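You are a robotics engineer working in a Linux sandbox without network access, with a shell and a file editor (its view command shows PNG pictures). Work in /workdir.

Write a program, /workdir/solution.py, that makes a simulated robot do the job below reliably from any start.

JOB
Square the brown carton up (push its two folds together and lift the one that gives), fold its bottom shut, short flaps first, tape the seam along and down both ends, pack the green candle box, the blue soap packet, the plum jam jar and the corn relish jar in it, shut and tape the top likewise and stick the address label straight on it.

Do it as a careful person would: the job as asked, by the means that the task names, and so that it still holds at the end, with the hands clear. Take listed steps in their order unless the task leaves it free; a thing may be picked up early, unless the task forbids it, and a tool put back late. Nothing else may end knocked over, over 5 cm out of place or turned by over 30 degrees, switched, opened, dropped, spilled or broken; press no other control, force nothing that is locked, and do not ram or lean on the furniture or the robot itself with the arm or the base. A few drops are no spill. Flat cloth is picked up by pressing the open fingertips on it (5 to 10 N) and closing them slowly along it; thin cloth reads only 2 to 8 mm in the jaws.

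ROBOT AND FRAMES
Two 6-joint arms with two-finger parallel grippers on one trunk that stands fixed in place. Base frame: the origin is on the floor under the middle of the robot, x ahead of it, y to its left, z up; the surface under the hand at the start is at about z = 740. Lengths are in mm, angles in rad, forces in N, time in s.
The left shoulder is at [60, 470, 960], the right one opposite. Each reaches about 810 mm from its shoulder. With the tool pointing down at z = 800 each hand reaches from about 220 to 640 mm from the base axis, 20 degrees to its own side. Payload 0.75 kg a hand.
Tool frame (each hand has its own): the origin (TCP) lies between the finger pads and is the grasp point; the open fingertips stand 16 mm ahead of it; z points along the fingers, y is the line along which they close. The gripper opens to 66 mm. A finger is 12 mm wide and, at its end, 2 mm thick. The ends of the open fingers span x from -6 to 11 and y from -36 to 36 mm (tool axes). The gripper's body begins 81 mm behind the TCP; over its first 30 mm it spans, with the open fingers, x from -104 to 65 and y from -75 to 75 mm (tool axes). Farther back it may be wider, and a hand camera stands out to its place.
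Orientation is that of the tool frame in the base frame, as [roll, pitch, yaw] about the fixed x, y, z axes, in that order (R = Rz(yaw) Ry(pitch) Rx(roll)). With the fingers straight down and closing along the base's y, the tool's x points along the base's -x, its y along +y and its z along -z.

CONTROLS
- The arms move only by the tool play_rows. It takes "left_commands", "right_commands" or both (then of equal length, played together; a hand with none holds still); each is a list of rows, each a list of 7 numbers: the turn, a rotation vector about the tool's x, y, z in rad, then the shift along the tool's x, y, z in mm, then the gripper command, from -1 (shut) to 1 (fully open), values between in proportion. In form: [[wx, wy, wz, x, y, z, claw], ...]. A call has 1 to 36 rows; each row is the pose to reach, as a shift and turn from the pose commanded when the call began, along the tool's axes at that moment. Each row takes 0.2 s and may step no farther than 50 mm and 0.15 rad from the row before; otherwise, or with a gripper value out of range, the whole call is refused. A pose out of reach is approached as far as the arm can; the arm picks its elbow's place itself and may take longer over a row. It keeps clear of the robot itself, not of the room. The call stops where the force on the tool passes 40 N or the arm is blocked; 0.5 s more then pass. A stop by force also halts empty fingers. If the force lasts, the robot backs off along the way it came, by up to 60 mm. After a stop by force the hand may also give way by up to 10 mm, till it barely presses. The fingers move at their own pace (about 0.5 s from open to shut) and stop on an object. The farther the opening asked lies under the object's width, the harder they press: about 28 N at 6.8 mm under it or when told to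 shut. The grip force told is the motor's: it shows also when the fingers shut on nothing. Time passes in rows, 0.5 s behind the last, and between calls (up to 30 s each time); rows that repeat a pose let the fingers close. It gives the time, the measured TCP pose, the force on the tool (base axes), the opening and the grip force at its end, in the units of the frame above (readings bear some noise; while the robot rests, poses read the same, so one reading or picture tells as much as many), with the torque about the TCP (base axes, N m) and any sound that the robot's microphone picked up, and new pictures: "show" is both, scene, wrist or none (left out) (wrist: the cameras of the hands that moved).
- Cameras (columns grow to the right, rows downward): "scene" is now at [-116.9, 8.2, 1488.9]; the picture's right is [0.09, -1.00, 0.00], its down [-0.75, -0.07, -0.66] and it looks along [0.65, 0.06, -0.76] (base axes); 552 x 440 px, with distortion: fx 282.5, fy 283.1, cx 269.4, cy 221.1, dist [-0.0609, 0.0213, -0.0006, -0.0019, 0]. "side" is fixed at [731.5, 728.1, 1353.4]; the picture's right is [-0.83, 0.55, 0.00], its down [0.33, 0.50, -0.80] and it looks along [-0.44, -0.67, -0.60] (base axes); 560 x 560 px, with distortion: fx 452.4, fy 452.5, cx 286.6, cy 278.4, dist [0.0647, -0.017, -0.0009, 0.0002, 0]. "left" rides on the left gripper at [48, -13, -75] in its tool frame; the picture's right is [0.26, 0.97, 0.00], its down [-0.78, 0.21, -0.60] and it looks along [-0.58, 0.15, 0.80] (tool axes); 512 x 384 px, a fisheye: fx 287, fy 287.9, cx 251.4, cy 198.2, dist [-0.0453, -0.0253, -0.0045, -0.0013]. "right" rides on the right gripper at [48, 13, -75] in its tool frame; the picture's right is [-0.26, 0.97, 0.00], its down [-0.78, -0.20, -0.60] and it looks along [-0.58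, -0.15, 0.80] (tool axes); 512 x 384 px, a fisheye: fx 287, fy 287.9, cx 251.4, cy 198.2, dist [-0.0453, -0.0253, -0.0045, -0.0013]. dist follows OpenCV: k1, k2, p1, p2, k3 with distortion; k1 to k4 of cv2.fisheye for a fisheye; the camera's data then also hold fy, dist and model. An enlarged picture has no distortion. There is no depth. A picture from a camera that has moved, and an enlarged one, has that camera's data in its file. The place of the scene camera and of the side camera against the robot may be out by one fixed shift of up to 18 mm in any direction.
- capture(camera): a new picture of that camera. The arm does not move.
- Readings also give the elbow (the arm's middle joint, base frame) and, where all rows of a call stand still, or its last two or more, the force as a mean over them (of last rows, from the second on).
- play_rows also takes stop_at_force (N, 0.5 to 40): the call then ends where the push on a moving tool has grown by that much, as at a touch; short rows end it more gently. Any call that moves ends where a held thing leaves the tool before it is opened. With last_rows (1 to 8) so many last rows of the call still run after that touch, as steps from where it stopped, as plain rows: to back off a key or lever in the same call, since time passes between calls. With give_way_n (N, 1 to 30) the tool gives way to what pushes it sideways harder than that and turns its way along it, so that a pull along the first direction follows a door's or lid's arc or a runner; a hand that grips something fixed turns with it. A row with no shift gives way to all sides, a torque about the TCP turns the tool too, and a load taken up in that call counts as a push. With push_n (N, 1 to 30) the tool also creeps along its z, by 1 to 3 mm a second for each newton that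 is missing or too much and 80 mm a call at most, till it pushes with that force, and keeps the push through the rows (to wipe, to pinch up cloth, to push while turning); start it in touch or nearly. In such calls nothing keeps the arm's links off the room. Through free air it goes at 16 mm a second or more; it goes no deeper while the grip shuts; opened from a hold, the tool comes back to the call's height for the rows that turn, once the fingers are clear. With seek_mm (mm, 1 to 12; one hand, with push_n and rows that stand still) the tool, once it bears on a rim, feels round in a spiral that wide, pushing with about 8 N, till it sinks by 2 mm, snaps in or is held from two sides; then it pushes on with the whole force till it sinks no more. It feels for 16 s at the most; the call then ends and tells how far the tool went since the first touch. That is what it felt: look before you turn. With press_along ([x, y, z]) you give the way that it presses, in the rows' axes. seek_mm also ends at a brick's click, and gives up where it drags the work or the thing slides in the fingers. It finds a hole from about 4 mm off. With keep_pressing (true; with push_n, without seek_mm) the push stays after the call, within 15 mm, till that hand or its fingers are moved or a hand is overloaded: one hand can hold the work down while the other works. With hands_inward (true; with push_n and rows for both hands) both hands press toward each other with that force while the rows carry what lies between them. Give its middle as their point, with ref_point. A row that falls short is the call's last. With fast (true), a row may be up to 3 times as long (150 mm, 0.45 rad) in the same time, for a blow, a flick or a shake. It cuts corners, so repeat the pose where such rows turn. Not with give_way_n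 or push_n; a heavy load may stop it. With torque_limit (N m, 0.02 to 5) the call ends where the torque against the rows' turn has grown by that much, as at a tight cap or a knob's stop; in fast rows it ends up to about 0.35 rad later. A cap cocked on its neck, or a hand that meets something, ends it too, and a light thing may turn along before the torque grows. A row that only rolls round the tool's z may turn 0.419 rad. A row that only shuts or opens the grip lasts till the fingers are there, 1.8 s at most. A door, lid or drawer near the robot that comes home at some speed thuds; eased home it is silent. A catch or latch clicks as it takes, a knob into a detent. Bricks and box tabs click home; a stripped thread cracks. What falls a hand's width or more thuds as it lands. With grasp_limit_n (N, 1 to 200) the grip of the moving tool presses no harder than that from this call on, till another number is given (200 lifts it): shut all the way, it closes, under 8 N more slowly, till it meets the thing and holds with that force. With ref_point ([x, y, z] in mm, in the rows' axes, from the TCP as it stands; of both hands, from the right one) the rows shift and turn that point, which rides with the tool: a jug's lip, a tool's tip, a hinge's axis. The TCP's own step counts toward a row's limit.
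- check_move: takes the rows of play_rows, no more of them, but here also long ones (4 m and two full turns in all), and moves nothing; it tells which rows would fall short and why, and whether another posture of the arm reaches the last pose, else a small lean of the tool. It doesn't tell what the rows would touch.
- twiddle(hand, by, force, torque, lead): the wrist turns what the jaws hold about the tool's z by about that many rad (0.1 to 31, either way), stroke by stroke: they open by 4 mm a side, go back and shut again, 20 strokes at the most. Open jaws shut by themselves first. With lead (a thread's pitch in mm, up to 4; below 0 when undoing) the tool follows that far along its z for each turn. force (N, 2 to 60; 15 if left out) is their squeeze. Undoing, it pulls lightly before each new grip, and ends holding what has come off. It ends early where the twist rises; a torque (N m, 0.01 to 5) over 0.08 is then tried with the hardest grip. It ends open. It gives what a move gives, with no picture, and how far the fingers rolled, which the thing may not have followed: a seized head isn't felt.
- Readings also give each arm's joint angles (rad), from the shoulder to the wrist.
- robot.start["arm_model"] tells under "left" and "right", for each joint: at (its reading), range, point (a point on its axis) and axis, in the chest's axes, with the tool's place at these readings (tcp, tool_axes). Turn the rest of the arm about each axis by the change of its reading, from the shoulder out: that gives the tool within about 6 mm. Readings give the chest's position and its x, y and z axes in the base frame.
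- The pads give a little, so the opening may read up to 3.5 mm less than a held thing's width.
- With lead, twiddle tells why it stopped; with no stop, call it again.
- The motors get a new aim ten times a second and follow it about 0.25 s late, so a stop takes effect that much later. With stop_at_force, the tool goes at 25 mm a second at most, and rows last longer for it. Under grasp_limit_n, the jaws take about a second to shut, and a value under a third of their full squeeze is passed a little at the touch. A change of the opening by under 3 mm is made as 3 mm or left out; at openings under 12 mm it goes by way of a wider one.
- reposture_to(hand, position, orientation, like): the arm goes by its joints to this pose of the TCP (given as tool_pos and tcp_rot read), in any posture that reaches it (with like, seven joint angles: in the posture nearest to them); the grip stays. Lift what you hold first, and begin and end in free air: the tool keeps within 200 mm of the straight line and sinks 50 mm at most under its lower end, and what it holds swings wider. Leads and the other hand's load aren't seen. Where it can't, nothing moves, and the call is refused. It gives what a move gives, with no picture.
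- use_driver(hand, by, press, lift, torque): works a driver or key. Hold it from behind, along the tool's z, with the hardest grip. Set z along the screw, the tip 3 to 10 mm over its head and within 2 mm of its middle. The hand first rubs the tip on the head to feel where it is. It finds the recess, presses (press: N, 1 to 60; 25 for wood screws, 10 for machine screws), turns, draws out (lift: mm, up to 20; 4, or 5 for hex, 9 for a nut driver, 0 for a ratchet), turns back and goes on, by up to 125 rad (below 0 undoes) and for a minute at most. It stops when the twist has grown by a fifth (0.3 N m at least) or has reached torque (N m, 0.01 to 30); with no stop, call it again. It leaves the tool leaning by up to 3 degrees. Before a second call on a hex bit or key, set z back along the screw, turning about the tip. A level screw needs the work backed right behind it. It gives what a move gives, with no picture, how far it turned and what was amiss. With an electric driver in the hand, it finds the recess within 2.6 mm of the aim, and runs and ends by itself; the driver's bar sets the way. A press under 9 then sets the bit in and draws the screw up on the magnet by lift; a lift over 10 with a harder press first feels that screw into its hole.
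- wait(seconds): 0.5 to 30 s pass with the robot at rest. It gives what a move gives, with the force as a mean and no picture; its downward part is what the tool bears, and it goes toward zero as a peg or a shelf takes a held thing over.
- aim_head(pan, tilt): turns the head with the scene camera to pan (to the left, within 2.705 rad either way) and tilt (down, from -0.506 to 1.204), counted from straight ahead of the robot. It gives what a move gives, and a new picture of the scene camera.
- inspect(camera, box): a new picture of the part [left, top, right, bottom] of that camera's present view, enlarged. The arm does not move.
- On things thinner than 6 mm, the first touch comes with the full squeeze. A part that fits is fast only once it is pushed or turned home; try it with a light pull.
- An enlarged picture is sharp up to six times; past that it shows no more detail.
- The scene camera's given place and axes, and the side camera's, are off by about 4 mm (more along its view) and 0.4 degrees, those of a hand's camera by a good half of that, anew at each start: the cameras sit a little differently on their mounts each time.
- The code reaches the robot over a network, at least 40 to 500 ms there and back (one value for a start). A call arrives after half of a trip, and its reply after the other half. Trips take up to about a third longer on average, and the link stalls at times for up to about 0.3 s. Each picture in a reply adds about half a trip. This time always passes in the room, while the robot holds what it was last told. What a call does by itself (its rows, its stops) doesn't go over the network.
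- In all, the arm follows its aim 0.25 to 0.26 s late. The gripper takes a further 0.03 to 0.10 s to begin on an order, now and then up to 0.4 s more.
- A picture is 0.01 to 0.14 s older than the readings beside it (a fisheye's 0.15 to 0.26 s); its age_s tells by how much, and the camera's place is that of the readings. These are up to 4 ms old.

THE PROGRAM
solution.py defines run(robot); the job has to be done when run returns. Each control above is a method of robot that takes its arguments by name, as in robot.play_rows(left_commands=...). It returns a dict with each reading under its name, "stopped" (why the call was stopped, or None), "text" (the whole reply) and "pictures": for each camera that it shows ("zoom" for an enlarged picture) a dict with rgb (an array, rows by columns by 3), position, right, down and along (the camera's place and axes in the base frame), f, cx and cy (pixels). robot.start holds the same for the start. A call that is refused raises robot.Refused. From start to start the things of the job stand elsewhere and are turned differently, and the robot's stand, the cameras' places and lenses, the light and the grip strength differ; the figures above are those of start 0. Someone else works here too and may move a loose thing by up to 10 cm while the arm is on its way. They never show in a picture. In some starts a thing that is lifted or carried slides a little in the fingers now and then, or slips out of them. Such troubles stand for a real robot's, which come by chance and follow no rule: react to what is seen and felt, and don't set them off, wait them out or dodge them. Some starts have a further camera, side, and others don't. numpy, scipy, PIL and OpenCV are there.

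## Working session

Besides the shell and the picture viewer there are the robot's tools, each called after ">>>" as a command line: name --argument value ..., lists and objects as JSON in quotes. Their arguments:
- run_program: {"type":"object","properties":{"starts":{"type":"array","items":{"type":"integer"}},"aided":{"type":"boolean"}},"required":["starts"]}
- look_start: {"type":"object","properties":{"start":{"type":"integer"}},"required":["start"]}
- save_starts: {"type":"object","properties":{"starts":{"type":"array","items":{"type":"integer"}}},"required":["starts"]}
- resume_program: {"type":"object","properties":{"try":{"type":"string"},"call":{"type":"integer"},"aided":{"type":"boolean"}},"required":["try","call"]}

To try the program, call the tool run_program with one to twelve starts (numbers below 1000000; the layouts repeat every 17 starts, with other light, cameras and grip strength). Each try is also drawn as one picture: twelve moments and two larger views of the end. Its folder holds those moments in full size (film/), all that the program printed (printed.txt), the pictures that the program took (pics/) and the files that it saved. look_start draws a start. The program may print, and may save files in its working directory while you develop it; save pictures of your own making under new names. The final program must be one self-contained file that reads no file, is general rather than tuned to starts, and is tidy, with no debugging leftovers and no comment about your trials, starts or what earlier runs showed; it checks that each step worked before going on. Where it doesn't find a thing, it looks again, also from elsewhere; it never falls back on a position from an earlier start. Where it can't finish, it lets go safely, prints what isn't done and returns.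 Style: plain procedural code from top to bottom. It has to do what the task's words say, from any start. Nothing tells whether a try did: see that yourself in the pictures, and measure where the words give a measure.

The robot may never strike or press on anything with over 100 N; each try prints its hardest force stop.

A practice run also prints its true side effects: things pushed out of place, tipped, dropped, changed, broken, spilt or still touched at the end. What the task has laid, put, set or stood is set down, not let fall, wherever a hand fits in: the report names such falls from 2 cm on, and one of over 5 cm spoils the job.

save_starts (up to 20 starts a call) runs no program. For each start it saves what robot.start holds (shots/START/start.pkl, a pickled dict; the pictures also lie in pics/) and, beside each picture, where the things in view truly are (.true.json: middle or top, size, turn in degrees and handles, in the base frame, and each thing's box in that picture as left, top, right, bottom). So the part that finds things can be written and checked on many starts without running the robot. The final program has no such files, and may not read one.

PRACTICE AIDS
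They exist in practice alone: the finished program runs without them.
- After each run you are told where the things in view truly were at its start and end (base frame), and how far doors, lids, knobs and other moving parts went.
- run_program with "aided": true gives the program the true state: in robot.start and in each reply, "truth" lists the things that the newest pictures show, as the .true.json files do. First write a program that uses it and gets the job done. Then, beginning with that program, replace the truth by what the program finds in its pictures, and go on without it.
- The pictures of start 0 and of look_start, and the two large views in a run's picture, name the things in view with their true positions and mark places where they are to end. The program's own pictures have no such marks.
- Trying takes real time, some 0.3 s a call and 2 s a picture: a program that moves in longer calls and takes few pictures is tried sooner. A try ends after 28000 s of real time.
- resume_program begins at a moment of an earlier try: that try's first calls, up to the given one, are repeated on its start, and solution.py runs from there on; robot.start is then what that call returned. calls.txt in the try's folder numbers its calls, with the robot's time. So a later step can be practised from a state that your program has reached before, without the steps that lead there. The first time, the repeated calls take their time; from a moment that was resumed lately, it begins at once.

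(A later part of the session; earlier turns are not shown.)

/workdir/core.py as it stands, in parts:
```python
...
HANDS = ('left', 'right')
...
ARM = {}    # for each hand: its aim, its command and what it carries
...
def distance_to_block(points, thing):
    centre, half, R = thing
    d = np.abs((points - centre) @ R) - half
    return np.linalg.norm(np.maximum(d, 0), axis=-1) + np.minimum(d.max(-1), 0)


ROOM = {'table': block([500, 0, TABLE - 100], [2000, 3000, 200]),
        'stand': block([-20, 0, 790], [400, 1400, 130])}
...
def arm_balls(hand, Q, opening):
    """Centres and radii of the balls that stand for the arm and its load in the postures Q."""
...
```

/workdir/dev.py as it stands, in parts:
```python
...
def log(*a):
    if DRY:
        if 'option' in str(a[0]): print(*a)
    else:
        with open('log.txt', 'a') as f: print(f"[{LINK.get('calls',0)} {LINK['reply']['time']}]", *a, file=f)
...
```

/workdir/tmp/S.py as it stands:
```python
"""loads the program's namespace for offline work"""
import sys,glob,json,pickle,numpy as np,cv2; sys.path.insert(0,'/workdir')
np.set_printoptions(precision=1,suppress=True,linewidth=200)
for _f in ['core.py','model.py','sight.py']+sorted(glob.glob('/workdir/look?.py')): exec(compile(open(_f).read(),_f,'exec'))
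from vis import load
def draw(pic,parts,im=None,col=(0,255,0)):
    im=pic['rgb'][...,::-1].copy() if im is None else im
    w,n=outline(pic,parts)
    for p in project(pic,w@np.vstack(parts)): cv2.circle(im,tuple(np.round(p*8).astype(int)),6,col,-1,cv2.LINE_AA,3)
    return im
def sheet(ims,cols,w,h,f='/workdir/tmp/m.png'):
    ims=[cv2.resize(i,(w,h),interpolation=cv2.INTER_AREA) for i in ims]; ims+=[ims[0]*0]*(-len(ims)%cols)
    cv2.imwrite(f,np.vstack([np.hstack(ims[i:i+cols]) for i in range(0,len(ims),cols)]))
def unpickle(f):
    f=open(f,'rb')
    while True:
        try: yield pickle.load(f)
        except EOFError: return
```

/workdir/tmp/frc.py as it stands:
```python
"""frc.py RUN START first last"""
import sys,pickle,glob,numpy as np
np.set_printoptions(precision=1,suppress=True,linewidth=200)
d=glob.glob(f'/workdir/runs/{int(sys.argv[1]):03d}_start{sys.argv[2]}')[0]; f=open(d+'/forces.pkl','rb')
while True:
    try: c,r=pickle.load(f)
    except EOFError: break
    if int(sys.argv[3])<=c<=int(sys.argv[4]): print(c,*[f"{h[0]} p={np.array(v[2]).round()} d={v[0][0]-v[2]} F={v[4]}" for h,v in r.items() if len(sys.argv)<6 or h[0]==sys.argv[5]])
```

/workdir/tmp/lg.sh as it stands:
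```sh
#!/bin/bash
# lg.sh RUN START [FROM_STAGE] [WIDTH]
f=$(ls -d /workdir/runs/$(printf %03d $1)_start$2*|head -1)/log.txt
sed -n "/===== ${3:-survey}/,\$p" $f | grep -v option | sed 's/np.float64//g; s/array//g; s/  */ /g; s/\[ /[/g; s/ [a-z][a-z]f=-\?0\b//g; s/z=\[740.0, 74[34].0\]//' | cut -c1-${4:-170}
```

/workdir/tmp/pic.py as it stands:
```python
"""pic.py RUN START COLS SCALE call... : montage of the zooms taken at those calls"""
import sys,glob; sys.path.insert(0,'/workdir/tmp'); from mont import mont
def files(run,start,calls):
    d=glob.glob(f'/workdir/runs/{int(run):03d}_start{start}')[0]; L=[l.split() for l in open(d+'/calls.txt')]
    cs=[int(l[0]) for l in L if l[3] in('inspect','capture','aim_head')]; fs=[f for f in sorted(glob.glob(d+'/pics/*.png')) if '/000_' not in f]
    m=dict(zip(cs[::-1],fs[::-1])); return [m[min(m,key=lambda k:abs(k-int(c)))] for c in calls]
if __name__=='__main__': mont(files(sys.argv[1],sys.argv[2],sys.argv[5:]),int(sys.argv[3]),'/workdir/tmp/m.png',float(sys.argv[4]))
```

```bash
cd /workdir; tmp/lg.sh 89 17 square_up 140 | tail -22; echo; tmp/lg.sh 89 19 square_up 140 | tail -18
```

```text
[126 233.2] lifted -9.5 l: e=[1.8 -1.7 0.1] F=[-2. 12. -1.] gap=0 r: e=[3.9 2.6 8.3] F=[2. -12. 2.] gap=56
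[127 233.2] true [362. 51.] yaw 99 wall 31 
[128 235.7] arc l: e=[1.2 -1.2 -1.3] F=[-1. 7. -5.] gap=0 r: e=[1.9 4.9 8.9] F=[-1. -10. 5.] gap=55
[129 237.6] arc l: e=[2.6 -0.6 1.8] F=[-3. 6. -0.] gap=0 r: e=[0.7 2.8 6.7] F=[4. 0. 1.] gap=55
[130 239.6] arc l: e=[1.5 1. 1.9] F=[-4. 4. 2.] gap=0 r: e=[2.2 -0.4 5.6] F=[5. 3. 1.] gap=54
[133 245.7] caged l: e=[2.8 0.9 1.8] F=[-5. 9. 4.] gap=0 r: e=[5.1 -6.7 6.4] F=[-6. -11. 12.] gap=66
[134 245.7] true [371. -7.] yaw 99 wall 94 
[138 255.8] bent l: e=[-0.2 -0.3 -2.5] F=[1. -0. -2.] gap=0 r: e=[1.7 0.1 5. ] F=[0. 2. 10.] gap=66
[139 255.8] true [367. 19.] yaw 99 wall 113 
[141 259.4] bent l: e=[-0.3 -0.2 -2.4] F=[1. -0. -2.] gap=0 r: e=[1. -5.8 -6.6] F=[-0. -2. 10.] gap=66
[142 259.4] true [365. 29.] yaw 99 wall 135 
[144 262.3] look [364. -3.] yaw 99 wall 116 m 0.89 err [-2. 1. -0. -1.] 
[144 262.3] ===== stand_up
[146 267.1] look [364. -3.] yaw 99 wall 116 m 0.83 err [-2. 1. -0. -1.] 
[157 280.6] look [363. -13.] yaw 99 wall 132 m 0.88 err [-4. 0. 0. -1.] 
[159 286.8] !! ["right hand out of reach, approached as far as the arm can: row 19 (row 19: the arm would meet the robot's body; short by 6.
[160 291.5] look [362. -13.] yaw 100 wall 133 m 0.88 err [-3. 0. 0. -1.] 
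[161 291.5] !! ["right hand out of reach, approached as far as the arm can: row 1 (row 1: the arm would meet the robot's body; short by 19.0
[161 293.4] TROUBLE the right hand fell short
[161 293.4] END
[162 293.4] true [366. -13.] yaw 100 wall 134 
[163 293.4] true [366. -13.] yaw 100 wall 134 

[103 187.8] bent l: e=[-0.7 0.2 -1. ] F=[5. 1. 2.] gap=0 r: e=[-2.2 -1.6 -6. ] F=[-2. -3. 13.] gap=66
[104 187.8] true [433. -72.] yaw 89 wall 135 
[106 190.2] look [431. -109.] yaw 91 wall 121 m 0.90 err [1. 6. 0. -1.] 
[106 190.2] ===== stand_up
[108 194.7] look [431. -109.] yaw 91 wall 121 m 0.88 err [1. 6. 0. -1.] 
[118 205.1] look [432. -120.] yaw 92 wall 137 m 0.90 err [3. 6. -0. 2.] tilt=2 z=740 
[120 214.2] !! ["right hand out of reach, approached as far as the arm can: row 35 (row 35: the arm would meet the robot's body; short by 9.
[121 221.9] look [425. -122.] yaw 90 wall 139 m 0.60 err [-2. 6. -0. 4.] tilt=3 z=740 bbf=6 lbf=-3
[122 221.9] !! ["right hand out of reach, approached as far as the arm can: row 1 (row 1: the arm would meet the robot's body; short by 24.0
[123 223.6] look [429. -122.] yaw 90 wall 140 m 0.58 err [2. 6. -0. 5.] tilt=3 z=740 bbf=6 lbf=-3
[124 223.6] !! ["right hand out of reach, approached as far as the arm can: row 1 (row 1: the arm would meet the robot's body; short by 41.0
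[125 225.2] look [427. -122.] yaw 90 wall 140 m 0.59 err [-0. 7. -0. 5.] tilt=3 z=740 bbf=6 lbf=-3
[126 225.2] !! ["right hand out of reach, approached as far as the arm can: row 1 (row 1: the arm would meet the robot's body; short by 41.0
[127 226.8] look [427. -122.] yaw 90 wall 140 m 0.57 err [0. 7. -0. 5.] tilt=3 z=740 bbf=6 lbf=-3
[127 226.8] TROUBLE the work does not stay put
[127 226.8] END
[128 226.8] true [427. -129.] yaw 90 wall 135 tilt=3 z=740 bbf=6 lbf=-3
[129 226.8] true [427. -129.] yaw 90 wall 135 tilt=3 z=740 bbf=6 lbf=-3
```

```bash
cd /workdir && for s in 21 22 23 25; do echo "== $s"; grep -h "=====\|!!" runs/089_start$s/log.txt | sed "s/.*===== /\n/; s/^\[[0-9]* [0-9.]*\] !! \['//; s/heard: //; s/'\]//" | tr '\n' ' ' | cut -c1-1100; echo; done
```

```text
== 21
 survey  calibrate  clear_goods  free_carton  clear_goods()  square_up  stand_up  fold_bottom_short_flaps  turn_for_taping  fold_long_flaps  take_gun  tape_seam rip rip rip rip rip, rip rip, rip, rip rip rip rip snap  put_gun_back  clear_goods( )  turn_over  turn_for_taping()  spread_flaps  pack_all stopped in row 6 (left hand): the held thing left the tool; the commanded pose is now the measured one 

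== 22
 survey  calibrate  clear_goods  free_carton  clear_goods()  square_up  stand_up  fold_bottom_short_flaps  turn_for_taping  fold_long_flaps  take_gun  tape_seam rip rip rip rip rip, rip rip, rip, rip rip rip snap  put_gun_back [309 533.6] !! ["left hand out of reach, approached as far as the arm can: row 14 (row 14: the arm can't take that pose from this posture; short by 4.0 mm and 0.017 rad)"]  clear_goods( )  turn_over  turn_for_taping() [335 600.6] !! ["left hand out of reach, approached as far as the arm can: row 5 (row 5: the arm can't take that pose from this posture; short by 8.0 mm and 0.052 rad)"] [336 602.4] !! ["left hand out of reach, approached as far as the arm can: row 1 (row 1: the arm can't take that pose from this posture; short by 13.0 mm and 0.052 rad)"]  spread_flaps  pack_all  shut_top  take_gun() [489 889.3] !! ["left hand out of reach, approached as far as the arm can: row 12 (row 12: the arm can't take that pose from this posture; short by 15.0 mm and 0.087 rad)"]  tape_seam() rip, snap, rip, snap, rip rip rip rip rip, rip rip, rip, rip rip rip, rip, snap, r

== 23
 survey  calibrate  clear_goods  free_carton  clear_goods()  square_up  stand_up  fold_bottom_short_flaps  turn_for_taping  fold_long_flaps  take_gun  tape_seam rip, rip rip rip rip rip, rip rip, rip, rip rip rip snap  put_gun_back  clear_goods( )  turn_over  turn_for_taping()  spread_flaps  pack_all  shut_top  take_gun()  tape_seam() rip, snap, rip rip rip rip rip, rip rip, rip, rip rip rip, snap, rip rip snap  put_gun_back()  stick_label  end 

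== 25
 survey  calibrate  clear_goods  free_carton  clear_goods()  square_up  stand_up  fold_bottom_short_flaps stopped in row 1 (left hand): the held thing left the tool; the commanded pose is now the measured one  turn_for_taping  fold_long_flaps  take_gun  tape_seam rip, rip rip rip rip, rip rip, rip, rip snap rip rip, rip rip  put_gun_back snap  clear_goods( )  turn_over  turn_for_taping()  spread_flaps  pack_all  shut_top  take_gun() 
```

```bash
cd /workdir && tmp/lg.sh 89 25 tape_seam 110 | grep -v '!!' | sed -n '19,48p'; echo; tmp/lg.sh 89 22 'tape_seam()' 110 | grep -v '!!'| tail -14;  tmp/lg.sh 89 22 'tape_seam()' 110 | grep held | head -4; python3 tmp/frc.py 89 22 563 571 l
```

```text
[244 507.0] roller [-111. -5. 9.] lag [0, -1, -15] F [0, 0, -6] 21.7 
[245 508.1] roller [-111. -6. 9.] lag [0, -1, -18] F [1, 0, -7] 21.7 
[246 510.1] roller [-84. -2. 9.] lag [2, -5, -19] F [1, 4, 0] 21.7 heard: rip
[248 516.5] roller [-4. -6. 9.] lag [2, -1, -18] F [2, -3, -6] 21.7 heard: rip, rip
[249 520.7] roller [121. -3. 7.] lag [-2, -3, -17] F [1, -4, 0] 21.7 heard: rip, rip, rip
[250 520.7] look [392. 4.] yaw 33 wall 88 m 0.85 err [-1. 5. -0. 0.] bbf=90 fbf=90 lbf=95 rbf=94
[252 528.2] look [392. 4.] yaw 33 wall 88 m 0.86 err [-2. 6. -0. 0.] bbf=90 fbf=90 lbf=95 rbf=94
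[256 538.3] roller [158. 1. 27.] lag [-2, -2, -3] F [4, -5, 4] 21.7 
[261 544.9] held [4. -0. 6. 2. -2. 3.] m 0.25 roller [156. -8. -12.] err c [-2. 6. -6.] h [-1. 8. -3.]
[266 550.2] held [8. 4. 6. 3. -4. 7.] m 0.27 roller [151. -8. -16.] err c [-7. 2. -14.] h [-5. 8. -3.]
[270 554.8] held [9. 6. 6. 2. -3. 8.] m 0.31 roller [151. 6. -2.] err c [-8. 4. -15.] h [-5. 8. -3.]
[271 557.9] roller [115. 1. -0.] lag [3, 0, 0] F [-4, 7, 7] 21.7 
[272 559.6] roller [100. 1. -2.] lag [4, 0, 2] F [-5, 6, 7] 21.7 heard: snap
[273 563.2] roller [116. 1. -9.] lag [2, 0, 1] F [-5, 5, 7] 21.7 
[274 564.9] roller [101. -0. -7.] lag [3, 0, 0] F [-4, 5, 7] 21.7 
[275 568.5] roller [115. -1. -16.] lag [3, 2, 1] F [-5, 6, 8] 21.7 
[276 570.3] roller [101. 1. -15.] lag [3, 1, 1] F [-4, 6, 7] 21.7 
[277 572.9] roller [101. -3. -37.] lag [0, 1, -3] F [-2, 1, -3] 22.6 heard: rip
[280 583.7] roller [85. -2. -25.] lag [1, -2, -14] F [-3, 6, 2] 22.6 heard: rip, rip
[281 587.1] roller [164. 31. 50.] lag [1, -1, 0] F [-2, 2, 7] 21.7 heard: rip
[283 589.4] ===== put_gun_back
[288 596.0] held [0. 2. 9. 2. -6. 2.] m 0.38 roller [333. 77. -46.] err c [9. 3. -4.] h [4. 7. -3.]
[295 621.9] saw tape [659. 313. -76.] m 0.53
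[295 621.9] saw candle [499. 337. -94.] m 0.85 err [-0. 8. -2.]
[295 621.9] saw soap [513. 210. -128.] m 0.53 err [-0. 7. -9.]
[295 621.9] saw jam [380. 320. -0.] m 0.50 err [-2. 6. 0.]
[295 621.9] saw relish [391. 418. 0.] m 0.69 err [-3. 6. 0.]
[295 621.9] ===== clear_goods( )
[295 621.9] ===== turn_over
[300 646.4] look [394. 3.] yaw 34 wall 89 m 0.92 err [-2. 5. 0. 1.] bbf=90 fbf=90 lbf=95 rbf=94

[551 991.0] held [1. 3. -4. 2. -3. -0.] m 0.40 roller [155. -4. 4.] err c [0. 1. 0.] h [-1. 2. -1.]
[552 993.6] roller [134. -5. 3.] lag [-16, -3, -1] F [-8, 5, 8] 21.9 heard: rip
[553 994.8] roller [133. -5. 3.] lag [-20, -5, -2] F [-10, 4, 8] 21.7 
[554 997.7] roller [133. -4. -6.] lag [-15, -5, -1] F [-7, 4, 8] 21.9 
[555 998.9] roller [133. -5. -6.] lag [-20, -6, -2] F [-10, 5, 8] 21.9 
[556 1001.4] roller [133. -8. -54.] lag [-19, -4, -3] F [-5, -4, 0] 21.9 heard: rip, rip, snap, rip
[559 1011.6] roller [121. -1. -41.] lag [-17, -3, -3] F [-6, 4, 5] 23.0 heard: ripheard: snap
[560 1014.8] roller [165. 30. 48.] lag [-3, -1, 3] F [-1, 5, 7] 22.8 
[562 1016.5] ===== put_gun_back()
[567 1022.8] held [10. 2. -7. 2. -4. 3.] m 0.56 roller [350. 196. 21.] err c [-5. 2. -3.] h [-2. 4. -4.]
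[569 1030.0] TROUBLE stopped in row 5 (left hand): the held thing left the tool; the commanded pose is now the
[569 1030.0] END
[570 1030.0] true [368. 2.] yaw 49 wall 91 btf=90 ftf=90 ltf=90
[571 1030.0] true [368. 2.] yaw 49 wall 91 btf=90 ftf=90 ltf=90
[508 928.3] held [1. 2. -1. 1. 1. 1.] m 0.44 roller [-157. 6. -23.] err c [-1. 3. -3.] h [-2. 5. -2.]
[513 932.5] held [0. 3. -0. 0. 1. 1.] m 0.42 roller [-166. -2. -17.] err c [-1. 2. -4.] h [-2. 3. -4.]
[522 946.0] held [2. 2. -3. 1. -3. 1.] m 0.60 roller [-113. -13. 22.] err c [-2. 4. -1.] h [-3. 5. -0.]
[525 948.4] held [3. 2. -4. 1. -3. 1.] m 0.51 roller [-112. 2. 24.] err c [-2. 5. -0.] h [-4. 6. -0.]
563 l p=[ 446.  383. 1063.] d=[-5.7  1.6 -0.5] F=[1.8, 1.0, -1.4]
564 l p=[ 445.  382. 1070.] d=[-3.7  3.5 17.3] F=[-0.5, 0.5, -9.5]
565 l p=[ 449.  385. 1069.] d=[-0.4  2.8  5.1] F=[-4.4, -0.7, -3.4]
566 l p=[ 449.  385. 1069.] d=[-0.9  2.3  4.7] F=[-4.2, 0.2, -3.6]
568 l p=[488. 440. 951.] d=[-1.  -0.1  1.6] F=[-4.5, 1.4, -3.1]
569 l p=[481. 460. 932.] d=[ -27.6   37.  -159.5] F=[-1.4, 1.1, 0.0]
```

```bash
cd /workdir && for s in 21 22 23 25; do echo $s $(grep "saw tape" runs/089_start$s/log.txt | sed 's/ *saw tape//; s/ [0-9.]*\]//; s/  */ /g; s/m 0//; s/err.*//' | tr '\n' ' '); done; ls runs/089_start22/film; tail -5 runs/089_start22/calls.txt | cut -c1-200;  python3 - <<'E'
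import cv2,glob,numpy as np
im=cv2.imread('runs/089_start22/film.png'); print(im.shape); h=im.shape[0]
cv2.imwrite('tmp/m.png',im[int(h*0.55):])
E
```

```text
21 [6 [463. 414. -98.] .56 [48 [445. 421. -98.] .54 [197 [447. 418. -96.] .72 [271 [459. 412. -92.] .60
22 [6 [460. 415. -83.] .61 [46 [452. 402. -83.] .59 [227 [459. 418. -90.] .62 [230 [460. 420. -89.] .76 [311 [465. 422. -85.] .63 [492 [470. 421. -83.] .69
23 [6 [482. 322. -82.] .65 [46 [489. 311. -83.] .63 [220 [495. 307. -81.] .74 [297 [499. 316. -79.] .54 [452 [504. 316. -78.] .58 [534 [500. 321. -76.] .55
25 [6 [646. 308. -84.] .59 [46 [656. 313. -81.] .58 [204 [655. 310. -81.] .67 [295 [659. 313. -76.] .53
00_0s.png
01_39s.png
02_82s.png
03_124s.png
04_176s.png
05_244s.png
06_352s.png
07_489s.png
08_676s.png
09_790s.png
10_923s.png
11_1031s.png
567 1023.0 s inspect
568 1027.9 s play_rows
569 1030.0 s play_rows
570 1030.3 s inspect
571 1030.6 s inspect
(1000, 1280, 3)
```

View /workdir/tmp/m.png

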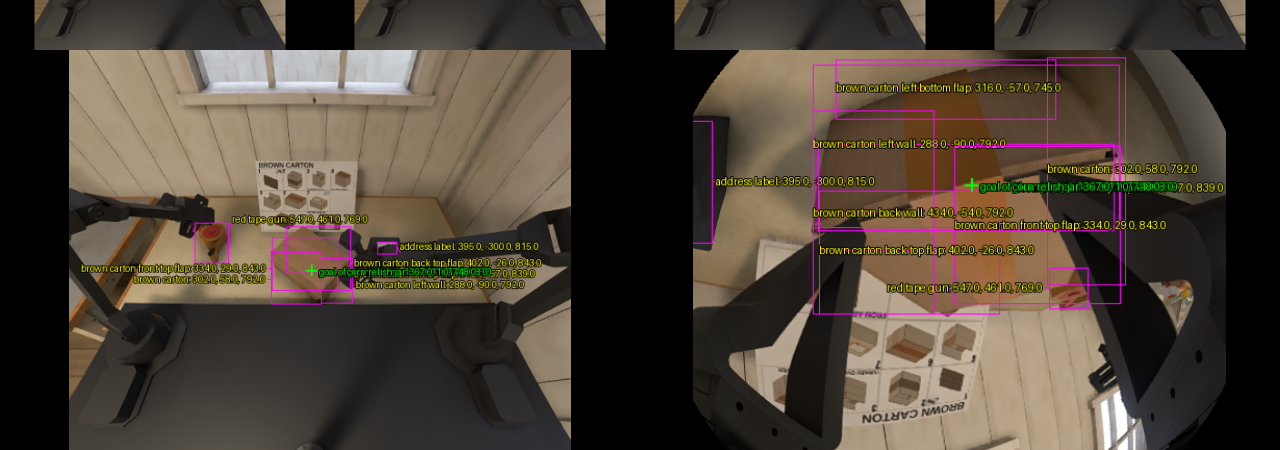

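```bash
cd /workdir && for r in 089_start21 089_start22 089_start23 089_start25 083_start0 083_start1; do echo $r $(sed -n '/===== square_up/,/===== turn_for/p' runs/$r/log.txt | grep -o "wall [0-9]*\|===== [a-z]*\|pinched\|caged\|bent\|lifted\|stand_up left option [0-9]*\|right option [0-9]*/24" | sed 's/wall //; s/===== /|/; s/stand_up //' | tr '\n' ' '); done; grep -h "stand_up right" runs/089_start{17,19,21,22,23}/log.txt | cut -c1-130; grep -h "^   in\|] *in \|label \[" runs/089_start{22,23,25}/log.txt | cut -c1-110
```

```text
089_start21 |square 2 lifted 31 caged 94 bent 114 bent 135 116 |stand left option 1 116 117 118 pinched 83 |fold 83 84 83 87 87 88 87 88 |turn
089_start22 |square 2 lifted 31 caged 94 bent 112 bent 135 117 |stand left option 1 117 119 119 pinched 87 |fold 87 86 86 87 88 89 88 89 |turn
089_start23 |square 2 lifted 29 caged 95 bent 114 bent 135 114 |stand left option 1 114 114 115 pinched 83 |fold 83 84 84 88 88 89 89 |turn
089_start25 |square 2 lifted 32 caged 94 bent 134 bent 135 115 |stand left option 1 115 115 116 pinched 88 |fold 88 87 86 90 87 88 88 88 |turn
083_start0 |square 2 lifted 2 2 2 lifted 32 caged 96 bent 114 bent 135 113 |stand left option 1 113 114 114 pinched 84 |fold 84 84 82 88 88 89 88 89 |turn
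083_start1 |square 2 lifted 2 2 2 lifted 32 caged 95 bent 114 bent 135 117 |stand left option 1 117 124 124 pinched 85 |fold 85 85 85 91 88 89 88 89 |turn
[157 280.6]    stand_up right option 1/36 margin 0.63 q4 0.59 elbow 0.97 {'stand': -29}
[118 205.1]    stand_up right option 13/36 margin 0.18 q4 0.33 elbow 1.28 {}
[121 221.9]    stand_up right option 13/36 margin 0.28 q4 0.33 elbow 1.29 {}
[123 223.6]    stand_up right option 13/36 margin 0.26 q4 0.33 elbow 1.28 {}
[125 225.2]    stand_up right option 13/36 margin 0.26 q4 0.33 elbow 1.28 {}
[120 202.2]    stand_up right option 7/36 margin 0.52 q4 0.56 elbow 1.22 {}
[144 223.0]    stand_up right option 25/36 margin 0.56 q4 0.85 elbow 0.60 {}
[143 227.8]    stand_up right option 25/36 margin 0.71 q4 0.85 elbow 1.02 {}
[386 707.2]    in green candle box [ 41. -59. -76.] 0 0
[411 744.6]    in green candle box [ 42. -60. -76.] -1 0
[411 744.6]    in blue soap packet [ 45. -61. -41.] -1 0
[433 780.5]    in green candle box [ 41. -54. -76.] -1 0
[433 780.5]    in blue soap packet [ 45. -55. -41.] -1 0
[433 780.5]    in plum jam jar [ 71.  17. -62.] -90 0
[459 818.6]    in green candle box [ 41. -54. -76.] -1 0
[459 818.6]    in blue soap packet [ 44. -55. -41.] -1 0
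[459 818.6]    in plum jam jar [ 71.  17. -62.] -90 0
[459 818.6]    in corn relish jar [  2.  14. -66.] 89 0
[359 642.7]    in green candle box [ 54. -65. -76.] 0 0
[380 687.4]    in green candle box [ 54. -66. -76.] -1 0
[380 687.4]    in blue soap packet [ 50. -56. -41.] 2 0
[399 718.1]    in green candle box [ 54. -66. -76.] -1 0
[399 718.1]    in blue soap packet [ 50. -56. -41.] 2 0
[399 718.1]    in plum jam jar [ 79.  13. -62.] 38 0
[419 745.3]    in green candle box [ 54. -66. -76.] -1 0
[419 745.3]    in blue soap packet [ 51. -56. -41.] 2 0
[419 745.3]    in plum jam jar [ 79.  13. -62.] 38 0
[419 745.3]    in corn relish jar [  6.  15. -66.] 68 0
[543 963.7]    label [-193. -376.  -28.] -163 0 [814.0, 816.0]
[548 974.8]    label [ 11. -51.  61.] -90 20 [886.0, 921.0]
[550 976.5]    label [ 28. -51.  40.] -90 19 [866.0, 899.0]
[552 977.8]    label [ 21. -51.  26.] -90 19 [853.0, 886.0]
[554 979.1]    label [ 17. -51.  14.] -90 14 [845.0, 870.0]
[556 980.5]    label [ 15. -50.   9.] -90 8 [845.0, 859.0]
[564 989.6]    label [ 14. -53.   9.] -89 14 [845.0, 859.0]
[567 992.9]    label [ 14. -54.   3.] -88 3 [845.0, 848.0]
[577 1018.2]    label [ 14. -54.   2.] -88 0 [845.0, 846.0]
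[368 796.7]    in green candle box [ 33. -64. -76.] 2 4
[395 853.7]    in green candle box [ 32. -64. -76.] 2 4
[395 853.7]    in blue soap packet [ 34. -59. -41.] 2 4
[418 893.7]    in green candle box [ 32. -64. -76.] 2 4
[418 893.7]    in blue soap packet [ 34. -59. -41.] 2 4
[418 893.7]    in plum jam jar [ 64.  11. -62.] 37 0
[439 930.1]    in green candle box [ 32. -63. -76.] 2 4
[439 930.1]    in blue soap packet [ 34. -59. -41.] 2 4
[439 930.1]    in plum jam jar [ 65.  11. -62.] 37 0
[439 930.1]    in corn relish jar [ -9.  17. -66.] 73 0
```

```bash
cd /workdir && export OMP_NUM_THREADS=1 && cat > tmp/st.py <<'E'
exec(open('/workdir/tmp/S.py').read())
import re
for h in HANDS: ARM[h]={'load':None}
for d in sys.argv[1:]:
    bad={int(m.group(1)):(m.group(2),m.group(3)) for m in re.finditer(r'\[(\d+) [\d.]+\] !! ..(\w+) hand out of reach.*?\(row \d+: the arm (\w+)',open(f'runs/{d}/log.txt').read())}
    best=(99,)
    for call,r in unpickle(f'runs/{d}/forces.pkl'):
        for h in HANDS:
            q=np.delete(r[h][1],2); c,rad=arm_balls(h,q,66); e=distance_to_block(c[0],ROOM['stand'])-rad; i=e.argmin()
            row=(round(e[i]),call,h[0],int(i),c[0,i].round(),np.round(r[h][2]))
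            if call in bad and bad[call][0]==h: print(d,'BAD',bad[call][1],*row,q.round(2).tolist())
            elif row[0]<best[0]: best=row
    print(d,'ok',*best)
E
python3 tmp/st.py 089_start{17,19,21,22,23,25} 084_start1
```

```text
089_start17 BAD would -17 159 r 23 [128. -76. 852.] [197.  -6. 896.] [1.56, 0.45, 2.22, -2.27, 1.03, 1.4]
089_start17 BAD would -17 161 r 23 [128. -76. 852.] [196.  -6. 895.] [1.56, 0.45, 2.22, -2.27, 1.03, 1.4]
089_start17 ok 35 16 l 12 [213. 168. 879.] [251. 172. 886.]
089_start19 BAD would 14 120 r 20 [ 208. -149.  854.] [288. -98. 903.] [1.18, 0.4, 2.49, -2.75, 1.24, 1.72]
089_start19 BAD would 14 122 r 20 [ 208. -148.  854.] [288. -98. 903.] [1.18, 0.4, 2.49, -2.76, 1.24, 1.72]
089_start19 BAD would 14 124 r 20 [ 208. -148.  854.] [288. -98. 903.] [1.18, 0.4, 2.49, -2.76, 1.24, 1.72]
089_start19 BAD would 14 126 r 20 [ 208. -148.  854.] [288. -98. 903.] [1.18, 0.4, 2.49, -2.76, 1.24, 1.72]
089_start19 ok 53 15 l 15 [228.  75. 896.] [283.  58. 869.]
089_start21 ok -3 125 r 23 [ 174. -170.  866.] [ 253. -108.  904.]
089_start22 BAD can 218 309 l 45 [ 100.  473. 1108.] [ 588.  507. 1039.] [-0.07, 0.07, 1.95, 2.17, -0.01, -1.07]
089_start22 BAD can 214 335 l 45 [  99.  438. 1104.] [ 487.  116. 1041.] [0.7, 0.14, 1.87, 0.38, -0.02, 1.21]
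089_start22 BAD can 214 336 l 45 [  98.  438. 1104.] [ 485.  113. 1042.] [0.7, 0.14, 1.87, 0.41, -0.02, 1.18]
089_start22 BAD can 217 489 l 30 [376. 248. 980.] [460. 218. 974.] [0.56, 0.01, 2.17, 1.11, 0.01, -0.69]
089_start22 ok -17 314 l 29 [176. 150. 852.] [279. 120. 847.]
089_start23 ok -5 148 r 23 [ 135. -132.  864.] [227. -87. 897.]
089_start25 ok 17 301 l 36 [206. 276. 898.] [319. 115. 858.]
084_start1 BAD can 221 605 r 45 [  36. -475. 1111.] [ 451. -379. 1479.] [0.22, -0.36, 1.48, -0.8, -0.02, 1.34]
084_start1 ok -4 325 l 29 [190. 172. 856.] [288. 129. 847.]
```

```bash
cd /workdir && for s in 17 19 21 22 23 25; do echo $s $(grep -h "saw address\|look \[" runs/089_start$s/log.txt | sed -n '5,6p' | sed 's/.*\] *saw address//; s/.*look//; s/  */ /g'); done; tmp/lg.sh 89 23 stick_label 130 | head -8; python3 tmp/pic.py 89 23 3 0.7 543 548 556
```

```text
17 [336. 18.] yaw 95 wall 2 m 0.95 err [-1. 1. 0. -0.] [ 415. -359. -75.] m 0.89 err [-4. 1. -1.]
19 [433. -69.] yaw 94 wall 2 m 0.97 err [ 1. 5. 0. -0.] [ 472. -398. -129.] m 0.92 err [-0. 5. 0.]
21 [350. -41.] yaw 103 wall 2 m 0.97 err [-8. 2. 0. 0.] [ 400. -359. -88.] m 0.93 err [-8. 2. 0.]
22 [317. 20.] yaw 90 wall 2 m 0.92 err [ 2. -0. 0. -0.] [ 398. -299. -90.] m 0.90 err [3. 1. 0.]
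23 [ 291. -106.] yaw 87 wall 2 m 0.92 err [-11. -1. 0. -0.] [ 423. -411. -126.] m 0.90 err [-11. -0. 0.]
25 [ 478. -103.] yaw 112 wall 2 m 0.97 err [-1. 7. -0. -0.] [ 656. -363. -80.] m 0.88 err [-0. 5. -0.]
[534 946.5] ===== stick_label
[538 959.4] saw address [423. -411. -126.] m 0.91 err [-11. -0. 0.]
[542 963.7] at l: e=[-3.2 0.6 1.6] F=[5. 1. 2.] gap=54 r: e=[-0.4 0.6 -0.5] F=[-2. 1. 4.] gap=36
[543 963.7] label [-193. -376. -28.] -163 0 [814.0, 816.0]
[544 965.3] shut l: e=[-3.3 0.7 1.6] F=[4. 1. 2.] gap=54 r: e=[-0.5 0.9 -0.7] F=[-2. -1. 6.] gap=0
[547 974.8] over l: e=[-3.3 0.7 1.6] F=[4. 2. 2.] gap=54 r: e=[0.4 0.4 1.5] F=[1. -1. 1.] gap=0
[548 974.8] label [11. -51. 61.] -90 20 [886.0, 921.0]
[549 976.5] up 55 l: e=[-3.3 0.7 1.6] F=[3. 0. 3.] gap=54 r: e=[-0.8 0.7 -0.6] F=[-4. -2. 2.] gap=0
```

View /workdir/tmp/m.png

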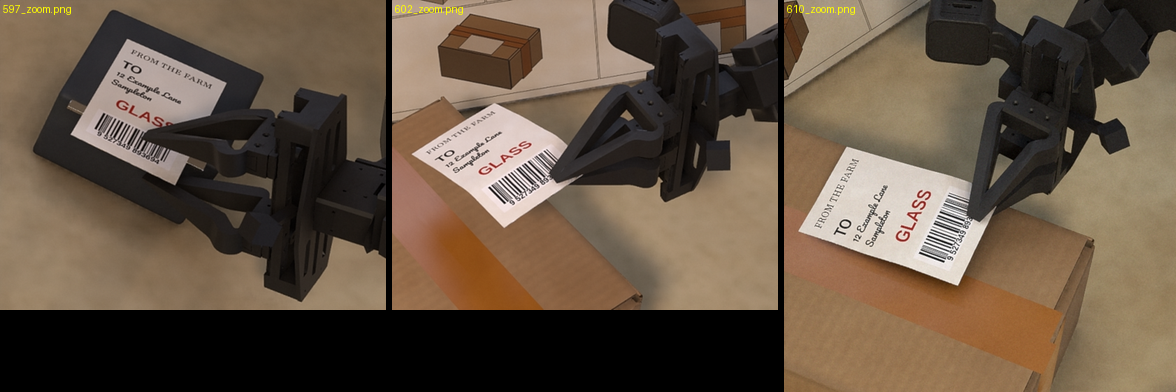

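```bash
cd /workdir && grep -l reposture runs/*/calls.txt | head; grep -rn "reposture" old/*.py lib2.py | head -5 | cut -c1-200; grep -h "out of reach" runs/08*/log.txt | grep posture | sed 's/.*row \([0-9]*\):.*short by/\1/' | tr '\n' ' '
```

```text
runs/011_start3/calls.txt
old/lib2.py:67:    S['r']=S['robot'].reposture_to(hand=h,position=[float(v) for v in p],orientation=[float(v) for v in S['r'][h+'_tcp_rot']],like=S['r'][h+'_joint angles'])
lib2.py:67:    S['r']=S['robot'].reposture_to(hand=h,position=[float(v) for v in p],orientation=[float(v) for v in S['r'][h+'_tcp_rot']],like=S['r'][h+'_joint angles'])
16 6.0 mm and 0.017 rad)"] 7 5.0 mm and 0.07 rad)"] 25 8.0 mm and 0.035 rad)"] 14 4.0 mm and 0.017 rad)"] 5 8.0 mm and 0.052 rad)"] 1 13.0 mm and 0.052 rad)"] 12 15.0 mm and 0.087 rad)"] 
```

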